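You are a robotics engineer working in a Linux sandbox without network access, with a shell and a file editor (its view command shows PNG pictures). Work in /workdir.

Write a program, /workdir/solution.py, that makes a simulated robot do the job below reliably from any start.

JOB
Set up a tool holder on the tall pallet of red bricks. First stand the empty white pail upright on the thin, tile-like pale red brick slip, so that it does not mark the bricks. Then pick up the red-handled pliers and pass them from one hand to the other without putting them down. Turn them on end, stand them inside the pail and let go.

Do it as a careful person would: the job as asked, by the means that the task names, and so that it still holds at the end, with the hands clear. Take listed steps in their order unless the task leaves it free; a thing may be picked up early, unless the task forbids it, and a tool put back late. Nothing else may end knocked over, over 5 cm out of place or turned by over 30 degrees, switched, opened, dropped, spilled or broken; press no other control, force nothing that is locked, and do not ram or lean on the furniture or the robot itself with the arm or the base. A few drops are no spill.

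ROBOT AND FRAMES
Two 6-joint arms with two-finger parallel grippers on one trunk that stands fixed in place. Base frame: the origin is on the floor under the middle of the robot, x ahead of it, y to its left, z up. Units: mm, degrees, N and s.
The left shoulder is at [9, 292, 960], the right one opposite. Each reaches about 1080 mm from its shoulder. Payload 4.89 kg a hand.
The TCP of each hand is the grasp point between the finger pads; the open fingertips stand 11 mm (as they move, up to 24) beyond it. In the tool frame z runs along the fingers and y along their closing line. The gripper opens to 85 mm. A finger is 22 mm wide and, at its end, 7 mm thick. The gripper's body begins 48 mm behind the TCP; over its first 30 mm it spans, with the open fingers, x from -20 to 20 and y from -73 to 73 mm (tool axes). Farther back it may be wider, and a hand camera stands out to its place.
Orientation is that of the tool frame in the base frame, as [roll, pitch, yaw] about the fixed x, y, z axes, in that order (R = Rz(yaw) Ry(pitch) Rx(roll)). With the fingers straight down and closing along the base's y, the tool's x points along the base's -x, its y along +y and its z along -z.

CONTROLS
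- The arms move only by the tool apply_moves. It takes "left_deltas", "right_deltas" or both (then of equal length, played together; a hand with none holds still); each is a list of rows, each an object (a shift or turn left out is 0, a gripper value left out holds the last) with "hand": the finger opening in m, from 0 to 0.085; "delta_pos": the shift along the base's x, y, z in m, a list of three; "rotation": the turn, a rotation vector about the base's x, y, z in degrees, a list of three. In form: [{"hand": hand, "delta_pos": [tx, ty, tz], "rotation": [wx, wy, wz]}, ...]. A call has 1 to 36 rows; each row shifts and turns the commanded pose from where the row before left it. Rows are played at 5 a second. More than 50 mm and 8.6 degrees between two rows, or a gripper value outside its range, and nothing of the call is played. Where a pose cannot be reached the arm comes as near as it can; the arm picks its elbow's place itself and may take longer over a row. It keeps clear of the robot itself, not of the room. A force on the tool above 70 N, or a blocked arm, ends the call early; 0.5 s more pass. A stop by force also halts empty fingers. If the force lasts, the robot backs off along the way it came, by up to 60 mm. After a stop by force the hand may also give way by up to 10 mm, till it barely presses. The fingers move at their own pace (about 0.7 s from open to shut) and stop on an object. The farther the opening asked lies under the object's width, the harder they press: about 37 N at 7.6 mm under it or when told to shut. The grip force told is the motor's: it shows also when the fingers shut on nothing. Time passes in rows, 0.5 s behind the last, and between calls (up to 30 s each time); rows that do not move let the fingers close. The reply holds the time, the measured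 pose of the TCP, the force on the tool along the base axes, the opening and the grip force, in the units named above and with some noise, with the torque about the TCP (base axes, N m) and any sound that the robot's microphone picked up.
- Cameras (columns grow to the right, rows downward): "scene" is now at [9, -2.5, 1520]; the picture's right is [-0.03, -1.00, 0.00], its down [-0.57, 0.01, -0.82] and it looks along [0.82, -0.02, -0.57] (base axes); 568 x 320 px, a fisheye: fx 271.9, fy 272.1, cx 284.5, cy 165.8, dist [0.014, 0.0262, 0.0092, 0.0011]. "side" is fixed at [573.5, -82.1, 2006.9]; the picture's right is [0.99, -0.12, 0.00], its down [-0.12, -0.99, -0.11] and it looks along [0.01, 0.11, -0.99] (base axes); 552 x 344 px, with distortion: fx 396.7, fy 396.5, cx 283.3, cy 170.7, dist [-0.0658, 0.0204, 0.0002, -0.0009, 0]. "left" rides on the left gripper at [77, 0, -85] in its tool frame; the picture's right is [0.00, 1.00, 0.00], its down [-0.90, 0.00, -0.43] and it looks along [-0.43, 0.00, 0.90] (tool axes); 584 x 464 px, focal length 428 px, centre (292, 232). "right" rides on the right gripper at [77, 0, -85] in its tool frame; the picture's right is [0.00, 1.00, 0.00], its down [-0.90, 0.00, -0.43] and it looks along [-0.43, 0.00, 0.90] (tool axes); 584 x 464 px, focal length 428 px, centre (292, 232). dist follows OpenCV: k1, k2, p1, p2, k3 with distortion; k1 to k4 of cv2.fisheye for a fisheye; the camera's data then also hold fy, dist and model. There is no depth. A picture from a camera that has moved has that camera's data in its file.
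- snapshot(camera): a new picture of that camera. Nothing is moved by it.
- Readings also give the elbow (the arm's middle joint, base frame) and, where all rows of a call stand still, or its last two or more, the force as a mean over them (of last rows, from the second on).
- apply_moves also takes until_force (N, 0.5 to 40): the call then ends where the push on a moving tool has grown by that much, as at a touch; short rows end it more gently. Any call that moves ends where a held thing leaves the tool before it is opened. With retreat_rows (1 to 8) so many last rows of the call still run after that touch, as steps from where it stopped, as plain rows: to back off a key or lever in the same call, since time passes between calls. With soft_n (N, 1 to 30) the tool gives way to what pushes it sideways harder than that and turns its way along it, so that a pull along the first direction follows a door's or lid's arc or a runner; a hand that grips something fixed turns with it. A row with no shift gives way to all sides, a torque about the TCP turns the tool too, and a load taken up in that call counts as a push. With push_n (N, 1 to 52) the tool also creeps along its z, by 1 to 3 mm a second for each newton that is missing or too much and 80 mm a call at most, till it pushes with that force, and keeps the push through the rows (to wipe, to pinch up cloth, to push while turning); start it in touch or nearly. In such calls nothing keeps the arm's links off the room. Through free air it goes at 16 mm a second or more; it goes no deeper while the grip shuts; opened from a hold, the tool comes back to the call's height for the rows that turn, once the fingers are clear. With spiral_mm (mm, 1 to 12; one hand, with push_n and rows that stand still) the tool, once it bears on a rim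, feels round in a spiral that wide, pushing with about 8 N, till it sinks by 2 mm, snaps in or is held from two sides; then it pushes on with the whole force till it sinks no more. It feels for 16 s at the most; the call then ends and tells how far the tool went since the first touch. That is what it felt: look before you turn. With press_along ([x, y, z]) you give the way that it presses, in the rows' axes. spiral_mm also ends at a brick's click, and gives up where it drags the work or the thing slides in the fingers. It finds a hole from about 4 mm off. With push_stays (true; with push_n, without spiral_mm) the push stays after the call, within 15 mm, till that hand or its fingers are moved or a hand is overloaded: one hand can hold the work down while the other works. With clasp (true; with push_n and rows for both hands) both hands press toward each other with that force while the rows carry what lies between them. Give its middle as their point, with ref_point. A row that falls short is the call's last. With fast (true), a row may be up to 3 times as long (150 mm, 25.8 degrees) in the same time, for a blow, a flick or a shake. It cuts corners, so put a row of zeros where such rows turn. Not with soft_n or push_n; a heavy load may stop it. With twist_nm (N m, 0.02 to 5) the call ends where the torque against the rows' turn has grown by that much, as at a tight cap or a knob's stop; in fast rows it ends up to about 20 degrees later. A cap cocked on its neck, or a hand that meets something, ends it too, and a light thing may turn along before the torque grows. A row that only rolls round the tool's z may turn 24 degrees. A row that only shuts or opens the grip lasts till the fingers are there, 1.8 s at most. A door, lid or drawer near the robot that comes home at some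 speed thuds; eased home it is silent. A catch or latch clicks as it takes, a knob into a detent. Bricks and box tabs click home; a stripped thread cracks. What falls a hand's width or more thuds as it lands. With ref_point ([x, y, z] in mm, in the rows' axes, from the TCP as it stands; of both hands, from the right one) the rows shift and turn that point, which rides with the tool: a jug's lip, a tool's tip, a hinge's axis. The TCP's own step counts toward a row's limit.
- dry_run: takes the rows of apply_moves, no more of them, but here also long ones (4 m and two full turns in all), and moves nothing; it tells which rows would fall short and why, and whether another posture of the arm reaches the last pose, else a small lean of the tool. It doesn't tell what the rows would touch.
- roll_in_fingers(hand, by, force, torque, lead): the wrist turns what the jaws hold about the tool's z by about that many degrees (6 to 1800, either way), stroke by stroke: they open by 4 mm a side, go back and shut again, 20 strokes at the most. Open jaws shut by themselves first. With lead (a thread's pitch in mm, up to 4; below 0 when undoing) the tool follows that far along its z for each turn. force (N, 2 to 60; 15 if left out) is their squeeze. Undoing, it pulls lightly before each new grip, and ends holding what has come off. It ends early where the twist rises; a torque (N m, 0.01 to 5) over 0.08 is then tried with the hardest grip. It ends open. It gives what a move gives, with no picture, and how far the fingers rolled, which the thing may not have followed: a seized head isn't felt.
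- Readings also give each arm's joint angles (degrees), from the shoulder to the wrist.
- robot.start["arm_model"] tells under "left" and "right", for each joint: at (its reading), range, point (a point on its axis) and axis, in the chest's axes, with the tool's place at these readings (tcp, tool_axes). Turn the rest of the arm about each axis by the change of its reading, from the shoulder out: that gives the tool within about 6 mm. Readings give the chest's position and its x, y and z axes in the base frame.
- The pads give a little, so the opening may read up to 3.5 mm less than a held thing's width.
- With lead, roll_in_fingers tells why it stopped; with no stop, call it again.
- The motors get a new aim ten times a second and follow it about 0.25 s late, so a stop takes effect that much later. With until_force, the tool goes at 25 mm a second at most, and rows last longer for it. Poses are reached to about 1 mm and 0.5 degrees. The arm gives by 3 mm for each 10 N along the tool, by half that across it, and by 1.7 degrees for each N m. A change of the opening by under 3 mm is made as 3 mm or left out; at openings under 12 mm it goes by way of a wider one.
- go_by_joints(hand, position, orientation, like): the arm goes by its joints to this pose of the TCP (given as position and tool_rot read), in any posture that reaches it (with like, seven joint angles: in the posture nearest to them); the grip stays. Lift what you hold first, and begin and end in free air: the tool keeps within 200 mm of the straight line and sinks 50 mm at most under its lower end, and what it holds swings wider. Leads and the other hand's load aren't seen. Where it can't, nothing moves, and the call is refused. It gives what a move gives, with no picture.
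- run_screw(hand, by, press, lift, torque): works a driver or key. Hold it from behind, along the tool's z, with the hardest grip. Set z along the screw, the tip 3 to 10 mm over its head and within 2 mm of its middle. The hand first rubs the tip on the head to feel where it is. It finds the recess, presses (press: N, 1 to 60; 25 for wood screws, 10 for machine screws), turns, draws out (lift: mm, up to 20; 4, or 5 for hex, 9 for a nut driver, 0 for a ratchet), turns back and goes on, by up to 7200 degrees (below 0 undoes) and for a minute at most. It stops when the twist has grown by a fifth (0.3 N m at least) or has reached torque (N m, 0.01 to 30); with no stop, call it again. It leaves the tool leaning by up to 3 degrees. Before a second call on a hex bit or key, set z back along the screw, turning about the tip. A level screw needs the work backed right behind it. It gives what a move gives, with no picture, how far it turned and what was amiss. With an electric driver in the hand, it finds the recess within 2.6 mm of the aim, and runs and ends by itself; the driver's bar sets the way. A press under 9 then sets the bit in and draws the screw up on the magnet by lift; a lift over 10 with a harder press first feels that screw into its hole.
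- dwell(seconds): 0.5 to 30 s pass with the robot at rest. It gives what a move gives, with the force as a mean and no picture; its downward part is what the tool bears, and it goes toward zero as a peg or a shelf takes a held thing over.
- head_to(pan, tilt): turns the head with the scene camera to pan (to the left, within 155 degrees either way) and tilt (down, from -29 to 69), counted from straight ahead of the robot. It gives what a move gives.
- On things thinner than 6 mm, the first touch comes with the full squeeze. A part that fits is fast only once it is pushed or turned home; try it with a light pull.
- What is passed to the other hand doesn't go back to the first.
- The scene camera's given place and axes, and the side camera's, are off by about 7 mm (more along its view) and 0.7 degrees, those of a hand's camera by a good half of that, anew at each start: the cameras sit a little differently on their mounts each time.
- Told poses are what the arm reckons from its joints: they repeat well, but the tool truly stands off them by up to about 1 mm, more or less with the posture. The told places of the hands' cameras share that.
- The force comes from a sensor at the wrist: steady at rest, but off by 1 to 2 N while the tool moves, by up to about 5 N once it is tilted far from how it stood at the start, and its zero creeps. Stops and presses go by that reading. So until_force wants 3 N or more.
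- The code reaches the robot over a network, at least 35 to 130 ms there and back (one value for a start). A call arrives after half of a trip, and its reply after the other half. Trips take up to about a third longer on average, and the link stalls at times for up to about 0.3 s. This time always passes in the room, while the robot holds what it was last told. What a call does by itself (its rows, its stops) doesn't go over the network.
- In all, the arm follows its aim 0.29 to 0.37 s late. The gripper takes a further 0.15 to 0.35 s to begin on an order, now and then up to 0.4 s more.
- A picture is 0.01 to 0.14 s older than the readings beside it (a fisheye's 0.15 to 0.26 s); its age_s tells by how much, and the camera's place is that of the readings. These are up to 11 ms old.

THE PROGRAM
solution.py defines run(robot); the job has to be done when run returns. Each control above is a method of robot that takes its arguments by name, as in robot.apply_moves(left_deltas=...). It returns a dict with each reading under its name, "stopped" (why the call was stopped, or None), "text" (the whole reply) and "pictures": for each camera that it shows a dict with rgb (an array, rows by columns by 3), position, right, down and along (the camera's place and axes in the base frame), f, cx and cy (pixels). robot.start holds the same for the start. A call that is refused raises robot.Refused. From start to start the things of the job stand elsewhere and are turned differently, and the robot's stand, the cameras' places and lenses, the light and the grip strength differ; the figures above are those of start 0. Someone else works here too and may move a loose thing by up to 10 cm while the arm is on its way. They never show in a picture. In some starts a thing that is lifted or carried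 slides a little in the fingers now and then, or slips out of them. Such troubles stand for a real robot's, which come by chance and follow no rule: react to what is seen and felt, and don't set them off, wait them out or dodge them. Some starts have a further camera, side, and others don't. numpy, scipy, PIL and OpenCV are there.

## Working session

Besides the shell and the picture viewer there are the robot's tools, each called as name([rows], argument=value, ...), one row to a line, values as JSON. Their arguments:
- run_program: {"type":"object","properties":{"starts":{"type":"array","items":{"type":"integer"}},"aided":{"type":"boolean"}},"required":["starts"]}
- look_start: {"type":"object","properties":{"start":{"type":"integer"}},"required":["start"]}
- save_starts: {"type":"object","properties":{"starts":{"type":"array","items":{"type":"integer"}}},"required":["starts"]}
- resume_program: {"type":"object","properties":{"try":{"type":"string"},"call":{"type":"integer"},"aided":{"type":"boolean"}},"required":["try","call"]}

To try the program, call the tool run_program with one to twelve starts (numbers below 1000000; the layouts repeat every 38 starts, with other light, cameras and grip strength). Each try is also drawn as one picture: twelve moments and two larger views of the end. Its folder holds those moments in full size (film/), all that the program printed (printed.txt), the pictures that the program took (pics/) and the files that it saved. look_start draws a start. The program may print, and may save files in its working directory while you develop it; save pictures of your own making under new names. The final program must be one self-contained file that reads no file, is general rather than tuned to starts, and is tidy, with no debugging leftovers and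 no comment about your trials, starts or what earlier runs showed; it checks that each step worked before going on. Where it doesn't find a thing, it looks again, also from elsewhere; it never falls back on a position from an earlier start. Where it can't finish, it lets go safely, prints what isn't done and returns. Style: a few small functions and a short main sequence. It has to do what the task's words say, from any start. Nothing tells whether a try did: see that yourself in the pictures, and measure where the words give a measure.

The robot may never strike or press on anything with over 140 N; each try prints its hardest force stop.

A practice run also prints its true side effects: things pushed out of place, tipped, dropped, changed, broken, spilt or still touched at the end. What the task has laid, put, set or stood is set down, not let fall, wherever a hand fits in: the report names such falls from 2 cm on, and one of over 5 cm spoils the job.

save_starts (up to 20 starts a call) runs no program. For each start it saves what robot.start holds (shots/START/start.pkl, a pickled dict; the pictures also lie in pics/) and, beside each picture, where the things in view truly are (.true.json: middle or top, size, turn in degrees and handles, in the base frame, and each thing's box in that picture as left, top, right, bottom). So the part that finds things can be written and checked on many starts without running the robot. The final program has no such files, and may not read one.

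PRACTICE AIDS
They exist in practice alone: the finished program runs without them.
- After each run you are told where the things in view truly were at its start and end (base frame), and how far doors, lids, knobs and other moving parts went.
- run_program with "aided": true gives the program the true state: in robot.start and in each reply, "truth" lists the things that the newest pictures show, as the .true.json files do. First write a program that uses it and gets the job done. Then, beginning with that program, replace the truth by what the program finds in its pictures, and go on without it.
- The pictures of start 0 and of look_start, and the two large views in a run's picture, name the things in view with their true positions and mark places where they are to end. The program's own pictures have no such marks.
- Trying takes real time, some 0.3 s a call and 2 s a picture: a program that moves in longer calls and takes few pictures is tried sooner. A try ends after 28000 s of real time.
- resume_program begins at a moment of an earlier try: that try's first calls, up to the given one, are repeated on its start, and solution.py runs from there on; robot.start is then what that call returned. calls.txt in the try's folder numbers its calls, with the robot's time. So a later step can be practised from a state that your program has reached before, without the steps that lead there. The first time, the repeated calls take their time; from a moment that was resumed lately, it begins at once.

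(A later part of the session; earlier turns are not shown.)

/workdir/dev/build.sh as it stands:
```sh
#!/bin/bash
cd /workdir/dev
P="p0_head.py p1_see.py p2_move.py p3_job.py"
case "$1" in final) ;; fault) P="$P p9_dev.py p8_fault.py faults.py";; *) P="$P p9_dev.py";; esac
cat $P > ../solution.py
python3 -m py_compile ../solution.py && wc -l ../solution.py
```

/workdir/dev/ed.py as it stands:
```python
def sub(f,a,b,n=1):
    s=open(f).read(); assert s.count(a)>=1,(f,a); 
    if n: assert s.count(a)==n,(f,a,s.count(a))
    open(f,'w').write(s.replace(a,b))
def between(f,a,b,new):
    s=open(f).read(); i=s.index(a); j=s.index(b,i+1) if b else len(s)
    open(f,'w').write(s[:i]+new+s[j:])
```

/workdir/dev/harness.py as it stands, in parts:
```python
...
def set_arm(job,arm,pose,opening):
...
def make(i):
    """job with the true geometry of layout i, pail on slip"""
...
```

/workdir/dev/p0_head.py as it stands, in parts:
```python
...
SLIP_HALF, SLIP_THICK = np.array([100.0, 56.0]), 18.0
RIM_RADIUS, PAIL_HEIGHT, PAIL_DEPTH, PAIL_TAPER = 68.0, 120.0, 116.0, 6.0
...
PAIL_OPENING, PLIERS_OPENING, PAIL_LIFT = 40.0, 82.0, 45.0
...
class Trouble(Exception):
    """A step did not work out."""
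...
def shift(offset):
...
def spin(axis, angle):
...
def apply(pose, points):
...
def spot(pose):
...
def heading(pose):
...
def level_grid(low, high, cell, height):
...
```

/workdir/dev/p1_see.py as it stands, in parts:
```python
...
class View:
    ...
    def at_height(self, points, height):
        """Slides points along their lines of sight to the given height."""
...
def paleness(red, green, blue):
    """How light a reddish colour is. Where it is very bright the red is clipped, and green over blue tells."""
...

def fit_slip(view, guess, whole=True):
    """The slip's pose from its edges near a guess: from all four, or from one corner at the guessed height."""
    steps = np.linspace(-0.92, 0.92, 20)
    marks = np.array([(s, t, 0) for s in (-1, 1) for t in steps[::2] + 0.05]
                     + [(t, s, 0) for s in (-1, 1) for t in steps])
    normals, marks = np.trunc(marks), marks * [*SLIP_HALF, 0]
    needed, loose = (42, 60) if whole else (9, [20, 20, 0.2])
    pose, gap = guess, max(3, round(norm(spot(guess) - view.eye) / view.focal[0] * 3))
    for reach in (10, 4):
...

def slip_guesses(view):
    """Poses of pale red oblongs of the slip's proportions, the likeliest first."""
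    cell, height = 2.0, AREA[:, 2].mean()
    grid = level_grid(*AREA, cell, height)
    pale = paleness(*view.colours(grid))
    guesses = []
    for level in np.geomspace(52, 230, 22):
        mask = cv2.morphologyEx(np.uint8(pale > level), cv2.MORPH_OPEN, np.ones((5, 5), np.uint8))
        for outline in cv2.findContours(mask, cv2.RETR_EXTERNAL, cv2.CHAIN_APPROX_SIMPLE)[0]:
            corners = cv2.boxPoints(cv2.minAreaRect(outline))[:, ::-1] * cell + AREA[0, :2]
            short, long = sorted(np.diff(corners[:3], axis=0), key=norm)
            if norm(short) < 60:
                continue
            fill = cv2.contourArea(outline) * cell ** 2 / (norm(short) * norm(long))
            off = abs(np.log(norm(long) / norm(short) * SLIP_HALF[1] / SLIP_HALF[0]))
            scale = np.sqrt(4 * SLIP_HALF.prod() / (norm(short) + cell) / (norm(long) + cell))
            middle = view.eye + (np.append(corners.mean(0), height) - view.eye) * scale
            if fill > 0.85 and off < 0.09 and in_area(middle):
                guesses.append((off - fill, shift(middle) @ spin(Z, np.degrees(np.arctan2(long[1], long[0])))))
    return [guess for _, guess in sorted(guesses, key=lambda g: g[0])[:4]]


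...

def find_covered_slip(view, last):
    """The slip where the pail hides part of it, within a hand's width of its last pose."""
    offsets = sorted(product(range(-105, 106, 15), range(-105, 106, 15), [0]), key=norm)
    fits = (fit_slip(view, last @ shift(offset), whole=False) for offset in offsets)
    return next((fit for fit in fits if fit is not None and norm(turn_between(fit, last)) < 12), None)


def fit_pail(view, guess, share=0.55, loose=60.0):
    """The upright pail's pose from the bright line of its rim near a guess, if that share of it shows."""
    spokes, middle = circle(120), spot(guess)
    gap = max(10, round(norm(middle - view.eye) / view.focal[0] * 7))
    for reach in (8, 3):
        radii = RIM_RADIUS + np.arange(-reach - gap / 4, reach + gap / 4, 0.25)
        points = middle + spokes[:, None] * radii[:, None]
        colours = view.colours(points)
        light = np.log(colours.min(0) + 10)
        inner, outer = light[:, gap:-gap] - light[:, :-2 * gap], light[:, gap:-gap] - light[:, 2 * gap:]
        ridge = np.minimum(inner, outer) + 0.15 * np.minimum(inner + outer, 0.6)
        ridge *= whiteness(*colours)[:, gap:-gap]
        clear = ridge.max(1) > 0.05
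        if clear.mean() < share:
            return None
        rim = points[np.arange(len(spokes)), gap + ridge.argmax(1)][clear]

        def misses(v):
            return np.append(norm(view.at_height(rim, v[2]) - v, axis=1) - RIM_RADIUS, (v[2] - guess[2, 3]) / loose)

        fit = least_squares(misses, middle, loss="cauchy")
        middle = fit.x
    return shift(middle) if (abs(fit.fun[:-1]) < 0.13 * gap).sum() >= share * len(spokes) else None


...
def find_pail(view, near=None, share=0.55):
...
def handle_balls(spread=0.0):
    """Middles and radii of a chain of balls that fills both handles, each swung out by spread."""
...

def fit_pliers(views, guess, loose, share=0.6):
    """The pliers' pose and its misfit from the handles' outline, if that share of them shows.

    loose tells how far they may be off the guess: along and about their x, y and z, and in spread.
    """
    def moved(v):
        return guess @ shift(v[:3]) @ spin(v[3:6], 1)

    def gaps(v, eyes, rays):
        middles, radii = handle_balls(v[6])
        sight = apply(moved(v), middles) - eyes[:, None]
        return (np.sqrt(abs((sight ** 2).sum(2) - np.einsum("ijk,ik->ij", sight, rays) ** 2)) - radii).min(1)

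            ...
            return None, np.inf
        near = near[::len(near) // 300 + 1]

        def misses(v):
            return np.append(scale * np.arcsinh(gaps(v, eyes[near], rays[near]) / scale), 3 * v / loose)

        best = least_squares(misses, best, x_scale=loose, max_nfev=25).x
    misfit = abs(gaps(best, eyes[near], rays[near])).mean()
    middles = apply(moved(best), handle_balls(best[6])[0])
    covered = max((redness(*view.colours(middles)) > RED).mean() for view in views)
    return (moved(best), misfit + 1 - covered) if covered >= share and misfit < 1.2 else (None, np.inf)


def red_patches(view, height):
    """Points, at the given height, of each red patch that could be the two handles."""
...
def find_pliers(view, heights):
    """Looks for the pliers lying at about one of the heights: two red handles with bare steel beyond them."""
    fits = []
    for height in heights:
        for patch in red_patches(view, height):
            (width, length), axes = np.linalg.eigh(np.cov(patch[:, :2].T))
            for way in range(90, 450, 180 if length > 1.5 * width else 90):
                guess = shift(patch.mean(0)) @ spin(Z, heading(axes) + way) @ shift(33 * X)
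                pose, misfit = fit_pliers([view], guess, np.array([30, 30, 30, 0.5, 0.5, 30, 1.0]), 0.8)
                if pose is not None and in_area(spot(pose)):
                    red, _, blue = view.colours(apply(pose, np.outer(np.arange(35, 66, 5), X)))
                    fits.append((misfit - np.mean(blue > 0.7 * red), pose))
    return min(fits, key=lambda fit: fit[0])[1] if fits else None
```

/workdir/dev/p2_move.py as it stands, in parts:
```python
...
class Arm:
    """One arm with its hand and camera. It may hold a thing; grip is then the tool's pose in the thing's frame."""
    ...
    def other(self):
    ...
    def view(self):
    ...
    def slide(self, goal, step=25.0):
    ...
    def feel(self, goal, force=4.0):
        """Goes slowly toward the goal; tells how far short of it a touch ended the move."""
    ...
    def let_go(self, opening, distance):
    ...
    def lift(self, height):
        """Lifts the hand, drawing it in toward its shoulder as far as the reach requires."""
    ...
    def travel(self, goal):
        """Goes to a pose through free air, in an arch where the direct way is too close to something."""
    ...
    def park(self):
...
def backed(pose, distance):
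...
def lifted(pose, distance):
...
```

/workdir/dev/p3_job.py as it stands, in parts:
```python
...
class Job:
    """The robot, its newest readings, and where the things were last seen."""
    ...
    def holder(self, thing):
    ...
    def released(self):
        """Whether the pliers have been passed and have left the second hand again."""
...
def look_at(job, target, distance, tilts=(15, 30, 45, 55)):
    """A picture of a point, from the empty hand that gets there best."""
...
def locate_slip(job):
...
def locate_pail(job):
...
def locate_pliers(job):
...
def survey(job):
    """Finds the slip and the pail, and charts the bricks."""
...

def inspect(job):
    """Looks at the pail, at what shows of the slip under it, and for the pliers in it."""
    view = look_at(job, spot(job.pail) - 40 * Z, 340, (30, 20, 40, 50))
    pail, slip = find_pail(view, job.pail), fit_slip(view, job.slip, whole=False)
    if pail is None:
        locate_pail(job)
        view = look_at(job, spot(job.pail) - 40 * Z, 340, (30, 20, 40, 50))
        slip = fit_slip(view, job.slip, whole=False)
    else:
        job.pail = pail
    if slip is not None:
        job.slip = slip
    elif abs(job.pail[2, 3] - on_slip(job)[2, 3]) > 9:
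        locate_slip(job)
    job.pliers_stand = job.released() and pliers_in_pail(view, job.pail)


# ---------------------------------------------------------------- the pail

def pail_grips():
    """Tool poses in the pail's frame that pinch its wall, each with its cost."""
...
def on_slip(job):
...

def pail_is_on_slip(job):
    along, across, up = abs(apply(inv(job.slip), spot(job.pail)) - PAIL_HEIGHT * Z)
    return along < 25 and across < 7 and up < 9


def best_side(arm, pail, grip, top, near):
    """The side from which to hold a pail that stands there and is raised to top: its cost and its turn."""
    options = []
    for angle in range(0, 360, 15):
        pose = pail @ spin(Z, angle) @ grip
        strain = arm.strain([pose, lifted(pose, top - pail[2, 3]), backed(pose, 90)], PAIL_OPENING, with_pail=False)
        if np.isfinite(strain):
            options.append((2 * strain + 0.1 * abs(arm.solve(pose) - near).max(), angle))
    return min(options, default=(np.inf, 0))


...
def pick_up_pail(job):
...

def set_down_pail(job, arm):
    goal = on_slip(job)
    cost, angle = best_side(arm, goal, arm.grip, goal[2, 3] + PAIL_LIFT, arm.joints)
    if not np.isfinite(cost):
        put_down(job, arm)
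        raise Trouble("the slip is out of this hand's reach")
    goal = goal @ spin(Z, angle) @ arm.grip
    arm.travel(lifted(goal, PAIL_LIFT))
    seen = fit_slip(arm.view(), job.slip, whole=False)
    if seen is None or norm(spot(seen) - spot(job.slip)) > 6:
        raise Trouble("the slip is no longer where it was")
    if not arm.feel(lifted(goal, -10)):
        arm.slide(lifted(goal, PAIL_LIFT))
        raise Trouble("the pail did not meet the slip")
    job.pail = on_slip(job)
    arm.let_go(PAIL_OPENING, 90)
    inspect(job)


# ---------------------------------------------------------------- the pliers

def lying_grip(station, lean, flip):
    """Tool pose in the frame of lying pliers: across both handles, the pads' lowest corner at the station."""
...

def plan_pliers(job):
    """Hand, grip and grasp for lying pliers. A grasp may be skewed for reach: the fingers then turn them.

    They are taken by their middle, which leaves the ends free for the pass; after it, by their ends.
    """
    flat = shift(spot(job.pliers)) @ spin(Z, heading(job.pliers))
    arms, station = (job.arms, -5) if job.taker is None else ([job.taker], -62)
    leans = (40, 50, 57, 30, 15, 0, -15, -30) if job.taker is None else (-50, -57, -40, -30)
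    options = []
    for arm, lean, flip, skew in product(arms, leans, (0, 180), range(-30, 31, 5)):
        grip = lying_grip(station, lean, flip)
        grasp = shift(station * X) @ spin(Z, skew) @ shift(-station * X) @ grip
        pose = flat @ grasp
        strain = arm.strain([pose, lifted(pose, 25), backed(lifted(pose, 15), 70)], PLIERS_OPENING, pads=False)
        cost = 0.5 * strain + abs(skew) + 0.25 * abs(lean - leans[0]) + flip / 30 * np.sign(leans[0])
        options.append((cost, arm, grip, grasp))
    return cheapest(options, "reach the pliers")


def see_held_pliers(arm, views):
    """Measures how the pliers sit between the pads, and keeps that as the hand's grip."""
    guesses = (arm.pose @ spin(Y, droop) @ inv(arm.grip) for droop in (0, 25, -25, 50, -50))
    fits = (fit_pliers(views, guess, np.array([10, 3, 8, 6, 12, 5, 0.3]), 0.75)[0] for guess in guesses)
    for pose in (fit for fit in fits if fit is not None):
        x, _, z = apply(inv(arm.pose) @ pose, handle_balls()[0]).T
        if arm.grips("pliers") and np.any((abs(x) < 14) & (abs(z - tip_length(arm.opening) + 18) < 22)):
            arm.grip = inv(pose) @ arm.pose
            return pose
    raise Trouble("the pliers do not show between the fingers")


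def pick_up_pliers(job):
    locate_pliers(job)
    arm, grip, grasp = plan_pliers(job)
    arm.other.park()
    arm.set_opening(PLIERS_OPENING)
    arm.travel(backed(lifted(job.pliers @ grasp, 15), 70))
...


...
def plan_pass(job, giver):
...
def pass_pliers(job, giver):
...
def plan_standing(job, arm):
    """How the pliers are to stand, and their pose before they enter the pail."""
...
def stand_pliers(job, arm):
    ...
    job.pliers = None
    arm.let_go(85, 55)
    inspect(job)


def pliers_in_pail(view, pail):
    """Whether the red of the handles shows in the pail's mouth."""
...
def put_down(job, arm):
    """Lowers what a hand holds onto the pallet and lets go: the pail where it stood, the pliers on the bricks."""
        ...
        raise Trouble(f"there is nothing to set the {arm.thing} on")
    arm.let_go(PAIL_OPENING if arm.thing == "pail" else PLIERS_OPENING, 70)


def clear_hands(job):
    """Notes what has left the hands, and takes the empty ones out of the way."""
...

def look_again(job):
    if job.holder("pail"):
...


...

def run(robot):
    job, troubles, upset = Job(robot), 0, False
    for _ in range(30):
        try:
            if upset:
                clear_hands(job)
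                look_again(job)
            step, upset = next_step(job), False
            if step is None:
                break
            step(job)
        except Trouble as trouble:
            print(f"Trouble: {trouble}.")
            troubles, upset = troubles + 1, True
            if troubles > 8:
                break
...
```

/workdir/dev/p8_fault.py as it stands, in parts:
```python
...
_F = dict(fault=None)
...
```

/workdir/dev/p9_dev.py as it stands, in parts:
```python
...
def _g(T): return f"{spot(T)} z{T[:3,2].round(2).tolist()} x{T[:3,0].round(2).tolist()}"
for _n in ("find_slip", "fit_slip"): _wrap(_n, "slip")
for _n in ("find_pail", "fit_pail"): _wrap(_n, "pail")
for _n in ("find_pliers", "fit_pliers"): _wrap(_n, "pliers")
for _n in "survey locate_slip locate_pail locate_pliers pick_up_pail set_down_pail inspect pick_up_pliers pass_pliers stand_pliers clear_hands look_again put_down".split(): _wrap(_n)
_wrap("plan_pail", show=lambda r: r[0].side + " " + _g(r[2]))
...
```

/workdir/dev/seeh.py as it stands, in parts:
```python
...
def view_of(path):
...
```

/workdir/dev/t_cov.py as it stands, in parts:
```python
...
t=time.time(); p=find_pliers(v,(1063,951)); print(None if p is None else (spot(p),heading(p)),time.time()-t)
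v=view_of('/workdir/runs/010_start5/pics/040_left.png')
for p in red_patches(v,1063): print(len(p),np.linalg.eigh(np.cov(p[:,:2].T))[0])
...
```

```bash
cd /workdir/dev && sed -i "s#^v=view_of('/workdir/runs/010_start5/pics/040_left.png')#v=view_of('/workdir/runs/010_start11/pics/040_left.png')#" t_cov.py && python3 - <<'EOF'
from seeh import *
import seeh
v=view_of('/workdir/runs/010_start11/pics/088_left.png')
p=red_patches(v,1063)[0]; w,ax=np.linalg.eigh(np.cov(p[:,:2].T))
_ls=least_squares
def ls(*a,**k):
    r=_ls(*a,**k); print('   ',r.x,r.cost,r.nfev); return r
seeh.least_squares=ls
for way in (90,180,270,360):
    g=shift(p.mean(0))@spin(Z,heading(ax)+way)@shift(33*X); print(spot(g),heading(g))
    print(fit_pliers([v],g,np.array([30,30,30,.5,.5,30,1.]),0.8)[1])
EOF
OMP_NUM_THREADS=1 python3 t_cov.py | tail -25
```

```text
[ 820.5  -37.3 1063. ] -80.295008931778
    [-42.    3.4 140.   -0.    0.1   0.5  -5.8] 1352.350569747854 25
    [-27.8   3.   89.7   0.    0.    1.6  -0.6] 310.87508262044804 25
inf
[ 847.5    0.8 1063. ] 9.704991068222
    [ 28.2  37.  101.9  -0.1   0.    2.1  -2.4] 894.3886436072745 25
    [22.4 31.8 66.9 -0.   0.   8.9 -0.2] 199.47364540999408 25
inf
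[ 809.4   27.8 1063. ] 99.704991068222
    [ 40.3  -2.  141.2  -0.    0.    5.2  -5.9] 1304.8954906401893 25
    [ 19.6  -2.8 102.9  -0.    0.   -1.5  -0.2] 310.52704060121755 25
inf
[ 782.4  -10.3 1063. ] -170.29500893177803
    [-10.8 -12.1  32.    0.2   0.1  -1.6   6.5] 359.9007737920767 25
    [-18.2 -23.7  71.2   0.1   0.   -0.3   2.2] 182.8529909654038 25
inf
769 [386.9 838.9]
2014 |   1   1   1   1   1 (0.2s) |   1  45   1  55   1 (0.3s) |   1  27  28  78  64 (0.1s)
2053 |   3   3   7   3   2 (0.1s) |   3   3   3  42  49 (0.3s) |   1  32   1   1  81 (0.1s)
3016 |   1  28  30  28   1 (0.3s) |   3   2   2   2  56 (0.2s) |   3   3   9   3 123 (0.0s)
3055 |   X   X   X   X   X (0.2s) |   3   3   3   3  48 (0.3s) |   3  28  28  80  74 (0.1s)
3094 |   1   1   1   1   1 (0.1s) |   3   3   3  46   3 (0.6s) |   4   4   4  50   4 (0.3s)
3133 |   3   3   3   3   3 (0.1s) |   4   4   4   4  28 (0.3s) |   3  26   3  43 100 (0.0s)
3172 |   X   X   X   X   X (0.5s) |   1  19   1 108 115 (0.1s) |   0   0   1  71  39 (0.1s)
3211 |   1   1   1   1   1 (0.1s) |   0   0   0   0  59 (0.0s) |   0   0   2   2   0 (0.4s)
3250 | 117 118 118 117   X (0.2s) |   1  40   1  31 118 (0.0s) |   1  19  22  41   1 (0.4s)
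3289 |   2   1   2   2   2 (0.2s) |   2   2   2  29  53 (0.1s) |   2   3  13  68  53 (0.1s)
3328 |   3   3   3   3  46 (0.0s) |   5  38   5  44  90 (0.1s) |   5   5  30  64  64 (0.2s)
3367 |   1   1   1   1   1 (0.1s) |   4  33  26  71  32 (0.4s) |   4   3   4   4 127 (0.2s)
4204 |   X   X   X   2   2 (0.1s) |   1   1  25   1  39 (0.2s) |   2   1   2  39  60 (0.4s)
4243 |   2   2   1   2   1 (0.2s) |   1   1   1   1  24 (0.2s) |   0  31  52  48   0 (0.5s)
4282 |   1   1   1   1   1 (0.1s) |   1  22   1  27  50 (0.1s) |   1   1   1  55   1 (0.6s)
4321 |   2   2   2   2   2 (0.1s) |   2   2   2  48   2 (0.2s) |   1   1   1   1   1 (0.3s)
4360 |   1   1   1   1   1 (0.1s) |   2   2  31  31  76 (0.0s) |   1   1   1  47 105 (0.1s)
4399 |   2   2   2   2   2 (0.2s) |   1   1   1  50 124 (0.1s) |   3   3   3   3   3 (0.6s)
4438 |   1   1   1   1   1 (0.1s) |   1  24   1  56  70 (0.1s) |   0   0  21  23  29 (0.3s)
4477 |   X   X   X   X   X (0.5s) |   4  22  13  70  78 (0.0s) |   3   3   3  71  63 (0.1s)
4516 |   1   1   1   1   1 (0.1s) |   2  20   8  77  44 (0.2s) |   2   2   2  69   2 (0.3s)
4555 |   2   2   4   8   2 (0.1s) |   2  40   2   2   2 (0.4s) |   2  10   2   2  83 (0.1s)
4594 |   1   1   1   1   1 (0.1s) |   2   2  23  57  73 (0.2s) |   3   3  43 101  67 (0.3s)
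4633 |   0   0   0   6   0 (0.2s) |   1   1   1  45  40 (0.2s) |   2   2   6  74  18 (0.4s)
```

```bash
cd /workdir/dev && python3 - <<'EOF'
from ed import *
between('p1_see.py','def fit_slip(','def slip_guesses','''def slip_outline():
    """Points round the top of the slip, and their outward normals."""
    steps = np.linspace(-0.92, 0.92, 20)
    marks = np.array([(s, t, 0) for s in (-1, 1) for t in steps[::2] + 0.05]
                     + [(t, s, 0) for s in (-1, 1) for t in steps])
    return marks * [*SLIP_HALF, 0], np.trunc(marks)


def slip_contrast(inside, outside):
    """The drop in lightness from a pale red inside to a deeper red outside; zero for other colours."""
    pale = (paleness(*inside) > 0.9 * inside[2]) & (inside[2] > 0.73 * inside[1])
    deep = outside[0] > np.maximum(45, 1.3 * outside[2])
    return np.log((inside[2] + 10) / (outside[2] + 10)) * (pale & deep)


def fit_slip(view, guess, whole=True):
    """The slip's pose from its edges near a guess. Unless it has to show whole, it keeps the guessed height."""
    marks, normals = slip_outline()
    needed, loose = (42, 60) if whole else (9, [20, 20, 0.2])
    pose, gap = guess, max(3, round(norm(spot(guess) - view.eye) / view.focal[0] * 3))
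    for reach in (10, 4):
        offsets = np.arange(-reach - gap / 2, reach + gap / 2, 0.5)
        points = apply(pose, marks[:, None] + normals[:, None] * offsets[:, None])
        colours = view.colours(points)
        drop = slip_contrast(colours[..., :-2 * gap], colours[..., 2 * gap:])
        strong = np.clip(drop - 0.7 * drop.max(1, keepdims=True), 1e-9, None)
        clear = drop.max(1) > 0.2
        if clear.sum() < needed:
            return None
        edges = ((points[:, gap:-gap] * strong[..., None]).sum(1) / strong.sum(1, keepdims=True))[clear]

        def misses(v):
            local = apply(inv(shift(v[:3]) @ spin(Z, v[3])), view.at_height(edges, v[2]))
            return np.append(((local - marks[clear]) * normals[clear]).sum(1), (v[:3] - spot(guess)) / loose)

        fit = least_squares(misses, [*spot(pose), heading(pose)], loss="cauchy")
        pose = shift(fit.x[:3]) @ spin(Z, fit.x[3])
    good = normals[clear][abs(fit.fun[:-3]) < 0.6 * gap]
    sides = [(good @ normal > 0).sum() for normal in (X, -X, Y, -Y)]
    return pose if len(good) >= needed and (min(sides) >= 3 or not whole) else None


''')
between('p1_see.py','def find_covered_slip','def fit_pail(','''def find_covered_slip(view, last):
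    """The slip where the pail hides part of it, within a hand's width of its last pose."""
    marks, normals = slip_outline()
    offsets, guesses = level_grid([-108] * 2, [109] * 2, 6.0, 0.0).reshape(-1, 3), []
    for turn in range(-20, 21, 5):
        inside, outside = (view.colours(offsets[:, None] + apply(last @ spin(Z, turn), marks + out * normals))
                           for out in (-5, 5))
        score = ((slip_contrast(inside, outside) > 0.2).sum(1) - (inside[2] < 0.7 * inside[1]).sum(1)
                 - norm(offsets, axis=1) / 15 - abs(turn) / 5)
        guesses.append((score.max(), shift(offsets[score.argmax()]) @ last @ spin(Z, turn)))
    return fit_slip(view, max(guesses, key=lambda guess: guess[0])[1], whole=False)


''')
# pliers: first guess of the spread
sub('p1_see.py','def fit_pliers(views, guess, loose, share=0.6):','def fit_pliers(views, guess, loose, share=0.6, spread=0.0):')
sub('p1_see.py','handle_balls(v[6])','handle_balls(spread + v[6])')
sub('p1_see.py','handle_balls(best[6])','handle_balls(spread + best[6])')
sub('p1_see.py','''                pose, misfit = fit_pliers([view], guess, np.array([30, 30, 30, 0.5, 0.5, 30, 1.0]), 0.8)
''','''                spread = max(0.7 * (np.std(patch @ guess[:3, 1]) - 19.7), 0)
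                pose, misfit = fit_pliers([view], guess, np.array([30, 30, 30, 0.5, 0.5, 30, 1.0]), 0.8, spread)
''')
EOF
OMP_NUM_THREADS=1 python3 t_cov.py
```

```text
768 [825.3 992.5]
(array([ 787.3,   -5.8, 1067.6]), np.float64(-171.90550410103992)) 2.0766968727111816
769 [386.9 838.9]
2014 |   1   1   1   1   1 (0.1s) |   1   1   1   1   1 (0.1s) |   1   1   1   1   1 (0.1s)
2053 |   3   3   3   3   3 (0.1s) |   3   3   3   3   3 (0.1s) |   1   1   1   1   1 (0.1s)
3016 |   1   1   1   1   1 (0.1s) |   3   3   3   3   3 (0.1s) |   3   3   3   3   3 (0.1s)
3055 |   0   9   1  11   0 (0.1s) |   3   3   3   3   3 (0.1s) |   3   3   3   3   3 (0.1s)
3094 |   1   1   1   1   1 (0.1s) |   3   3   3   3   3 (0.1s) |   4   4   4   4   4 (0.1s)
3133 |   3   3   3   3   3 (0.1s) |   4   4   4   4   4 (0.1s) |   3   3   3   3   3 (0.1s)
3172 |   2   2   2  57  71 (0.1s) |   1   1   1   1   1 (0.1s) |   0   0   0   0   0 (0.1s)
3211 |   1   1   1   1   1 (0.1s) |   0   0   0   0   0 (0.1s) |   0   0   0   0   0 (0.1s)
3250 |   5   5   7  11   3 (0.1s) |   1   1   1   1   1 (0.1s) |   1   1   1   1   1 (0.1s)
3289 |   2   2   2   2   2 (0.1s) |   2   2   2   2   2 (0.1s) |   2   2   2   2   2 (0.1s)
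3328 |   3   3   3   3   3 (0.1s) |   5   5   5   5   5 (0.1s) |   5   5   5   5   5 (0.1s)
3367 |   1   1   1   1   1 (0.1s) |   4   4   4   4   4 (0.1s) |   4   4   4   4   4 (0.1s)
4204 |   1   1   1   1   1 (0.1s) |   1   1   1   1   1 (0.1s) |   2   1   1   1   1 (0.1s)
4243 |   2   2   2   2   2 (0.1s) |   1   1   1   1   1 (0.1s) |   0   0   0   0   0 (0.1s)
4282 |   1   1   1   1   1 (0.1s) |   1   1   1   1   1 (0.1s) |   1   1   1   1   1 (0.1s)
4321 |   2   2   2   2   2 (0.1s) |   2   2   2   2   2 (0.1s) |   1   1   1   1   1 (0.1s)
4360 |   1   1   1   1   1 (0.1s) |   2   2   2   2   2 (0.1s) |   1   1   1   1   1 (0.1s)
4399 |   2   2   2   2   2 (0.1s) |   1   1   1   1   1 (0.1s) |   3   3   3   3   3 (0.1s)
4438 |   1   1   1   1 102 (0.1s) |   1   1   1   1   1 (0.1s) |   0   0   0   0   0 (0.1s)
4477 |   1   1   1  53   1 (0.1s) |   3   3   3   3   3 (0.1s) |   3   3   3   3   3 (0.1s)
4516 |   1   1   1   1 105 (0.1s) |   2   3   3   2   2 (0.1s) |   2   2   2   2   2 (0.1s)
4555 |   2   2   2   2   2 (0.1s) |   2   2   2   2   2 (0.1s) |   2   2   2   2   2 (0.1s)
4594 |   1   1   1   1   1 (0.1s) |   2   2   2   2   2 (0.1s) |   3   3   3   3   3 (0.1s)
4633 |   0   0   0   0   0 (0.1s) |   1   1   1   1   1 (0.1s) |   2   5   5   5   2 (0.1s)
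```

```bash
cd /workdir/dev && python3 - <<'EOF'
from ed import *
f='p3_job.py'
between(f,'def inspect(job):','# ---------------------------------------------------------------- the pail','''def inspect(job):
    """Looks at the pail, at what shows of the slip under it, and for the pliers in it."""
    def look():
        return look_at(job, spot(job.pail) - 40 * Z, 340, (30, 20, 40, 50))

    view = look()
    pail = find_pail(view, job.pail)
    if pail is None:
        locate_pail(job)
        view, pail = look(), job.pail
    job.pail, job.pliers_stand = pail, job.released() and pliers_in_pail(view, pail)
    if norm(spot(pail) - spot(on_slip(job))) < 120:
        slip = find_covered_slip(view, job.slip)
        if slip is not None:
            job.slip = slip
        elif not pail_is_on_slip(job):
            locate_slip(job)


''')
sub(f,'''def pail_is_on_slip(job):
    along, across, up = abs(apply(inv(job.slip), spot(job.pail)) - PAIL_HEIGHT * Z)
    return along < 25 and across < 7 and up < 9''','''def pail_is_on_slip(job, slack=8):
    along, across, up = abs(apply(inv(job.slip), spot(job.pail)) - PAIL_HEIGHT * Z)
    return along < 2 * slack and across < slack and up < 11''')
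between(f,'def set_down_pail','# ---------------------------------------------------------------- the pliers','''def set_down_pail(job, arm):
    pail = on_slip(job)
    cost, angle = best_side(arm, pail, arm.grip, pail[2, 3] + PAIL_LIFT, arm.joints)
    if not np.isfinite(cost):
        raise Trouble("the slip is out of this hand's reach")
    goal = pail @ spin(Z, angle) @ arm.grip
    arm.other.park()
    arm.travel(lifted(goal, PAIL_LIFT))
    seen = find_covered_slip(arm.view(), job.slip)
    if seen is not None and norm(spot(seen) - spot(job.slip)) > 12:
        raise Trouble("the slip is no longer where it was")
    if not arm.feel(lifted(goal, -10)):
        arm.slide(lifted(goal, PAIL_LIFT))
        raise Trouble("the pail did not meet the slip")
    job.pail = pail
    arm.let_go(PAIL_OPENING, 90)
    inspect(job)
    if not pail_is_on_slip(job):
        raise Trouble("the pail does not stand on the middle of the slip")


''')
between(f,'def plan_pliers','    options = []','''def plan_pliers(job, arms, by_ends):
    """Hand, grip and grasp for lying pliers. A grasp may be skewed for reach: the fingers then turn them."""
    flat = shift(spot(job.pliers)) @ spin(Z, heading(job.pliers))
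    station, leans = (-62, (-50, -57, -40, -30)) if by_ends else (-5, (40, 50, 57, 30, 15, 0, -15, -30))
''')
sub(f,'''    guesses = (arm.pose @ spin(Y, droop) @ inv(arm.grip) for droop in (0, 25, -25, 50, -50))''',
'''    guesses = (arm.pose @ spin(Y, droop) @ inv(arm.grip) @ shift(slid * X)
               for slid, droop in product((0, 30, -30), (0, 25, -25, 50, -50)))''')
sub(f,'''def pick_up_pliers(job):
    locate_pliers(job)
    arm, grip, grasp = plan_pliers(job)''','''def pick_up_pliers(job, arms, by_ends=False):
    """Takes the pliers by their middle, which leaves the handles' ends free for the pass, or by these ends."""
    locate_pliers(job)
    arm, grip, grasp = plan_pliers(job, arms, by_ends)''')
sub(f,'''    arm.let_go(85, 55)
    inspect(job)
''','''    arm.let_go(85, 55)
    inspect(job)
    if not job.pliers_stand:
        raise Trouble("the pliers do not show in the pail")
''')
between(f,'def look_again',None,'''def recover(job, afresh):
    """Takes stock after a trouble; to begin afresh, it also puts down what the hands hold."""
    clear_hands(job)
    for arm in job.arms:
        if afresh and arm.thing is not None:
            put_down(job, arm)
    if job.holder("pail"):
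        job.holder("pail").park()
        locate_slip(job)
    elif job.pail is not None:
        inspect(job)


def retake_pliers(job):
    """The second hand shuts pliers that it has lost, lays them ready and takes them by their ends again."""
    pick_up_pliers(job, [job.taker])
    put_down(job, job.taker)
    pick_up_pliers(job, [job.taker], by_ends=True)


def work(job):
    """Does the steps that are still to do, in their order."""
    if job.pliers_stand:
        return
    if job.pail is None:
        survey(job)
    if not job.holder("pail") and not pail_is_on_slip(job):
        pick_up_pail(job)
    if job.holder("pail"):
        set_down_pail(job, job.holder("pail"))
    if job.released():
        retake_pliers(job)
    if not job.holder("pliers"):
        pick_up_pliers(job, job.arms)
    if job.taker is None:
        pass_pliers(job, job.holder("pliers"))
    stand_pliers(job, job.taker)


def finish(job):
    """Empties and parks the hands, and tells how far the job has got."""
    for arm in job.arms:
        try:
            if arm.thing is not None:
                put_down(job, arm)
            arm.park()
        except Trouble as trouble:
            print(f"While clearing the {arm.side} hand: {trouble}.")
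    placed = job.pail is not None and pail_is_on_slip(job, 20)
    undone = [step for step, done in (("standing the pail on the slip", placed), ("passing the pliers", job.taker),
                                      ("standing the pliers in the pail", job.pliers_stand)) if not done]
    print("Not done: " + "; ".join(undone) + "." if undone else "The pliers stand in the pail on the slip.")


def run(robot):
    job, troubles = Job(robot), []
    while len(troubles) < 12 and troubles[-4:] != 4 * troubles[-1:] or not troubles:
        try:
            if troubles:
                recover(job, afresh=troubles[-2:] == 2 * troubles[-1:])
            work(job)
            break
        except Trouble as trouble:
            print(f"Trouble: {trouble}.")
            troubles.append(str(trouble))
    finish(job)
''')
between(f,'def run(robot):',None,'''def run(robot):
    job, last, repeats = Job(robot), None, 0
    for _ in range(12):
        try:
            if last is not None:
                recover(job, afresh=repeats == 1)
            work(job)
            break
        except Trouble as trouble:
            print(f"Trouble: {trouble}.")
            last, repeats = str(trouble), repeats + 1 if str(trouble) == last else 0
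            if repeats == 3:
                break
    finish(job)
''')
sub(f,'''    arm.let_go(PAIL_OPENING if arm.thing == "pail" else PLIERS_OPENING, 70)
''','''    if arm.thing == "pliers":
        job.pliers = arm.pose @ inv(arm.grip)
    arm.let_go(PAIL_OPENING if arm.thing == "pail" else PLIERS_OPENING, 70)
''')
sub('p9_dev.py','clear_hands look_again put_down','clear_hands recover put_down retake_pliers')
sub('p9_dev.py','("find_slip", "fit_slip")','("find_slip", "fit_slip", "find_covered_slip")')
EOF
sed -n '/^def put_down/,/^def recover/p' p3_job.py
cat > t_retake.py <<'EOF'
from harness import *
def fake_play(self,poses,**o):
    self.n=len(poses); set_arm(self.job,self,poses[-1],self.opening)
Arm.play=fake_play
Arm.feel=lambda s,g,f=4: 1
Arm.let_go=lambda s,*a: setattr(s,'thing',None)
for i in (0,11,22):
  for (x,y) in ((200,0),(130,110)):
    o=f'{i} {x},{y}: '
    for yaw in range(0,360,60):
        job=make(i); job.taker=arm=job.arms[1]; job.pliers=shift(apply(job.F,[x,y,-10]))@spin(Z,yaw); t=time.time()
        try:
            _,grip,grasp=plan_pliers(job,[arm],False); arm.grip=grip; arm.thing='pliers'; set_arm(job,arm,job.pliers@grasp,50); arm.lift(45)
            put_down(job,arm); P=job.pliers; P[2,3]=1065
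            plan_pliers(job,[arm],True); o+=f' ok{time.time()-t:.0f}'
        except Trouble as e: o+=f' [{yaw} {"2" if arm.grip is not None else "1"} {str(e)[-18:]}]'
    print(o)
EOF
OMP_NUM_THREADS=1 python3 t_retake.py
```

```text
def put_down(job, arm):
    """Lowers what a hand holds onto the pallet and lets go: the pail where it stood, the pliers on the bricks."""
    giver = arm.other if arm is job.taker else arm
    places = ([lifted(job.pail, PAIL_LIFT) @ spin(Z, angle) for angle in range(0, 360, 15)]
              if arm.thing == "pail" else meeting_places(job, giver))
    poses = (place @ arm.grip for place in places)
    arm.travel(next((pose for pose in poses if arm.strain([pose, lifted(pose, -40)], 60) < 30), arm.pose))
    if not arm.feel(lifted(arm.pose, -260)):
        raise Trouble(f"there is nothing to set the {arm.thing} on")
    if arm.thing == "pliers":
        job.pliers = arm.pose @ inv(arm.grip)
    arm.let_go(PAIL_OPENING if arm.thing == "pail" else PLIERS_OPENING, 70)


def clear_hands(job):
    """Notes what has left the hands, and takes the empty ones out of the way."""
    job.call("dwell", seconds=1.0)
    if all(arm.thing == "pliers" and arm.grips("pliers") for arm in job.arms):
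        loose = job.taker.other if job.taker else max(job.arms, key=lambda arm: -arm.grip[0, 3])
        loose.let_go(PLIERS_OPENING, 60)
    for arm in job.arms:
        if arm.thing is not None and arm.opening < 1.2:
            arm.thing = None
        if arm.thing is None:
            arm.withdraw()


def recover(job, afresh):
0 200,0:  [0 1 o reach the pliers] ok0 ok0 [180 1 o reach the pliers] ok2 ok1
0 130,110:  [0 1 o reach the pliers] [60 1 o reach the pliers] [120 1 o reach the pliers] [180 1 o reach the pliers] [240 1 o reach the pliers] [300 2 ee way to its goal]
11 200,0:  [0 1 o reach the pliers] [60 2 o room at its goal] [120 1 o reach the pliers] [180 1 o reach the pliers] [240 2 o reach the pliers] ok1
11 130,110:  [0 1 o reach the pliers] [60 1 o reach the pliers] [120 1 o reach the pliers] [180 1 o reach the pliers] [240 1 o reach the pliers] [300 1 o reach the pliers]
22 200,0:  [0 1 o reach the pliers] [60 1 o reach the pliers] [120 1 o reach the pliers] [180 1 o reach the pliers] [240 1 o reach the pliers] [300 1 o reach the pliers]
22 130,110:  [0 2 o reach the pliers] [60 1 o reach the pliers] [120 2 o reach the pliers] [180 2 o reach the pliers] [240 1 o reach the pliers] [300 2 ee way to its goal]
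```

```bash
cd /workdir/dev && python3 - <<'EOF'
from ed import *
f='p3_job.py'
between(f,'def plan_pliers','    options = []','''def plan_pliers(job):
    """Hand, grip and grasp for lying pliers. A grasp may be skewed for reach: the fingers then turn them.

    They are taken by their middle, which leaves the ends free for the pass. If they were lost after the pass,
    the second hand takes them by their ends.
    """
    flat = shift(spot(job.pliers)) @ spin(Z, heading(job.pliers))
    arms, station = (job.arms, -5) if job.taker is None else ([job.taker], -62)
    leans = (40, 50, 57, 63, 30, 15, 0, -15, -30) if job.taker is None else (-50, -57, -63, -40, -30)
''')
sub(f,'''def pick_up_pliers(job, arms, by_ends=False):
    """Takes the pliers by their middle, which leaves the handles' ends free for the pass, or by these ends."""
    locate_pliers(job)
    arm, grip, grasp = plan_pliers(job, arms, by_ends)''','''def pick_up_pliers(job):
    locate_pliers(job)
    arm, grip, grasp = plan_pliers(job)''')
between(f,'def retake_pliers','def work(','')
sub(f,'''    if job.released():
        retake_pliers(job)
''','')
sub(f,'pick_up_pliers(job, job.arms)','pick_up_pliers(job)')
EOF
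cat > t_moved.py <<'EOF'
from harness import *
def fake_play(self,poses,**o):
    self.n=len(poses); set_arm(self.job,self,poses[-1],self.opening)
Arm.play=fake_play
for i in map(int,sys.argv[1:]):
  for r in (30,90):
    o=f'{i} r{r}:'
    for a in range(0,360,60):
        job=make(i); job.pliers=shift([r*np.cos(np.radians(a)),r*np.sin(np.radians(a)),0])@job.pliers@spin(Z,(a%120-30)/3)
        try:
            st=0; giver,grip,grasp=plan_pliers(job)
            st=1; giver.travel(backed(lifted(job.pliers@grasp,15),70))
            giver.grip=grip; giver.thing='pliers'; set_arm(job,giver,job.pliers@grasp,50); giver.lift(45)
            st=2; P,g=plan_pass(job,giver); taker=giver.other
            st=3; giver.travel(P@grip)
            st=4; taker.travel(backed(P@g,70)); set_arm(job,taker,P@g,55); taker.thing='pliers'; taker.grip=g; giver.thing=None; job.taker=taker
            st=5; set_arm(job,giver,backed(giver.pose,60),80); giver.park()
            st=6; w,e=plan_standing(job,taker); taker.travel(e@g)
            o+=f' {giver.side[0]}{np.degrees(np.arccos(-grip[2,2])):.0f}'
        except Trouble as e: o+=f' X{st}{spot(job.pliers)[:2].round()}'
    print(o,flush=True)
EOF
(OMP_NUM_THREADS=1 timeout 500 python3 t_moved.py 0 2 8 15 21 > /tmp/a.txt & OMP_NUM_THREADS=1 timeout 500 python3 t_moved.py 10 22 27 36 37 > /tmp/b.txt; wait); cat /tmp/a.txt /tmp/b.txt
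```

```text
0 r30: l57 l40 l50 l40 l50 l40
0 r90: l63 l40 l40 l40 l50 l57
2 r30: r30 l57 l57 l50 r15 l63
2 r90: r30 l57 l50 l40 X3[ 813. -208.] l63
8 r30: l63 l57 l63 l50 r30 l63
8 r90: X0[977. -99.] l63 l57 l40 X3[ 842. -177.] l63
15 r30: l57 l40 l50 l40 l50 l40
15 r90: l63 l40 l40 l40 l50 l50
21 r30: l57 l40 l50 l40 l50 l40
21 r90: l63 l50 l50 l40 l50 l57
10 r30: l40 l40 l40 l40 l40 l40
10 r90: l57 l40 l40 l40 l40 l50
22 r30: l40 l40 l40 r40 l40 r50
22 r90: l50 l40 l40 r40 l40 l40
27 r30: l63 l57 l50 l50 l57 l57
27 r90: X0[1012.   63.] l63 l50 l40 l50 l57
36 r30: X0[984. -13.] l63 l57 l57 l57 l63
36 r90: X0[1044.  -13.] l63 l50 l40 l57 X0[999. -91.]
37 r30: l57 l57 l57 l40 l57 l57
37 r90: X0[1006.   68.] l57 l57 l40 l57 l57
```

```bash
cd /workdir/dev && cat > faults.py <<'EOF'
_FAULTS = {5: ("slip", [20, 22, 0]), 3: ("slip", [-30, 70, 0]), 2: ("pliers", [10, 28, 0]), 22: ("drop", ["pass_pliers"], 0.1),
           9: ("drop", ["stand_pliers"], 0.01), 16: ("drop", ["stand_pliers"], 0.01), 13: ("pail", [20, -22, 0]), 
           36: ("stuck", "pass_pliers"), 17: ("stuck", "set_down_pail"), 18: ("stuck", "stand_pliers")}
def _stuck(name):
    g = globals()[name]
    def h(*a):
        f = _F["fault"]
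        if f == ("stuck", name) and _F.setdefault("n", 0) < 2:
            _F["n"] += 1; raise Trouble("test")
        return g(*a)
    globals()[name] = h
for _n in ("pass_pliers", "set_down_pail", "stand_pliers"): _stuck(_n)
EOF
./build.sh fault
```

```text
1289 ../solution.py
```

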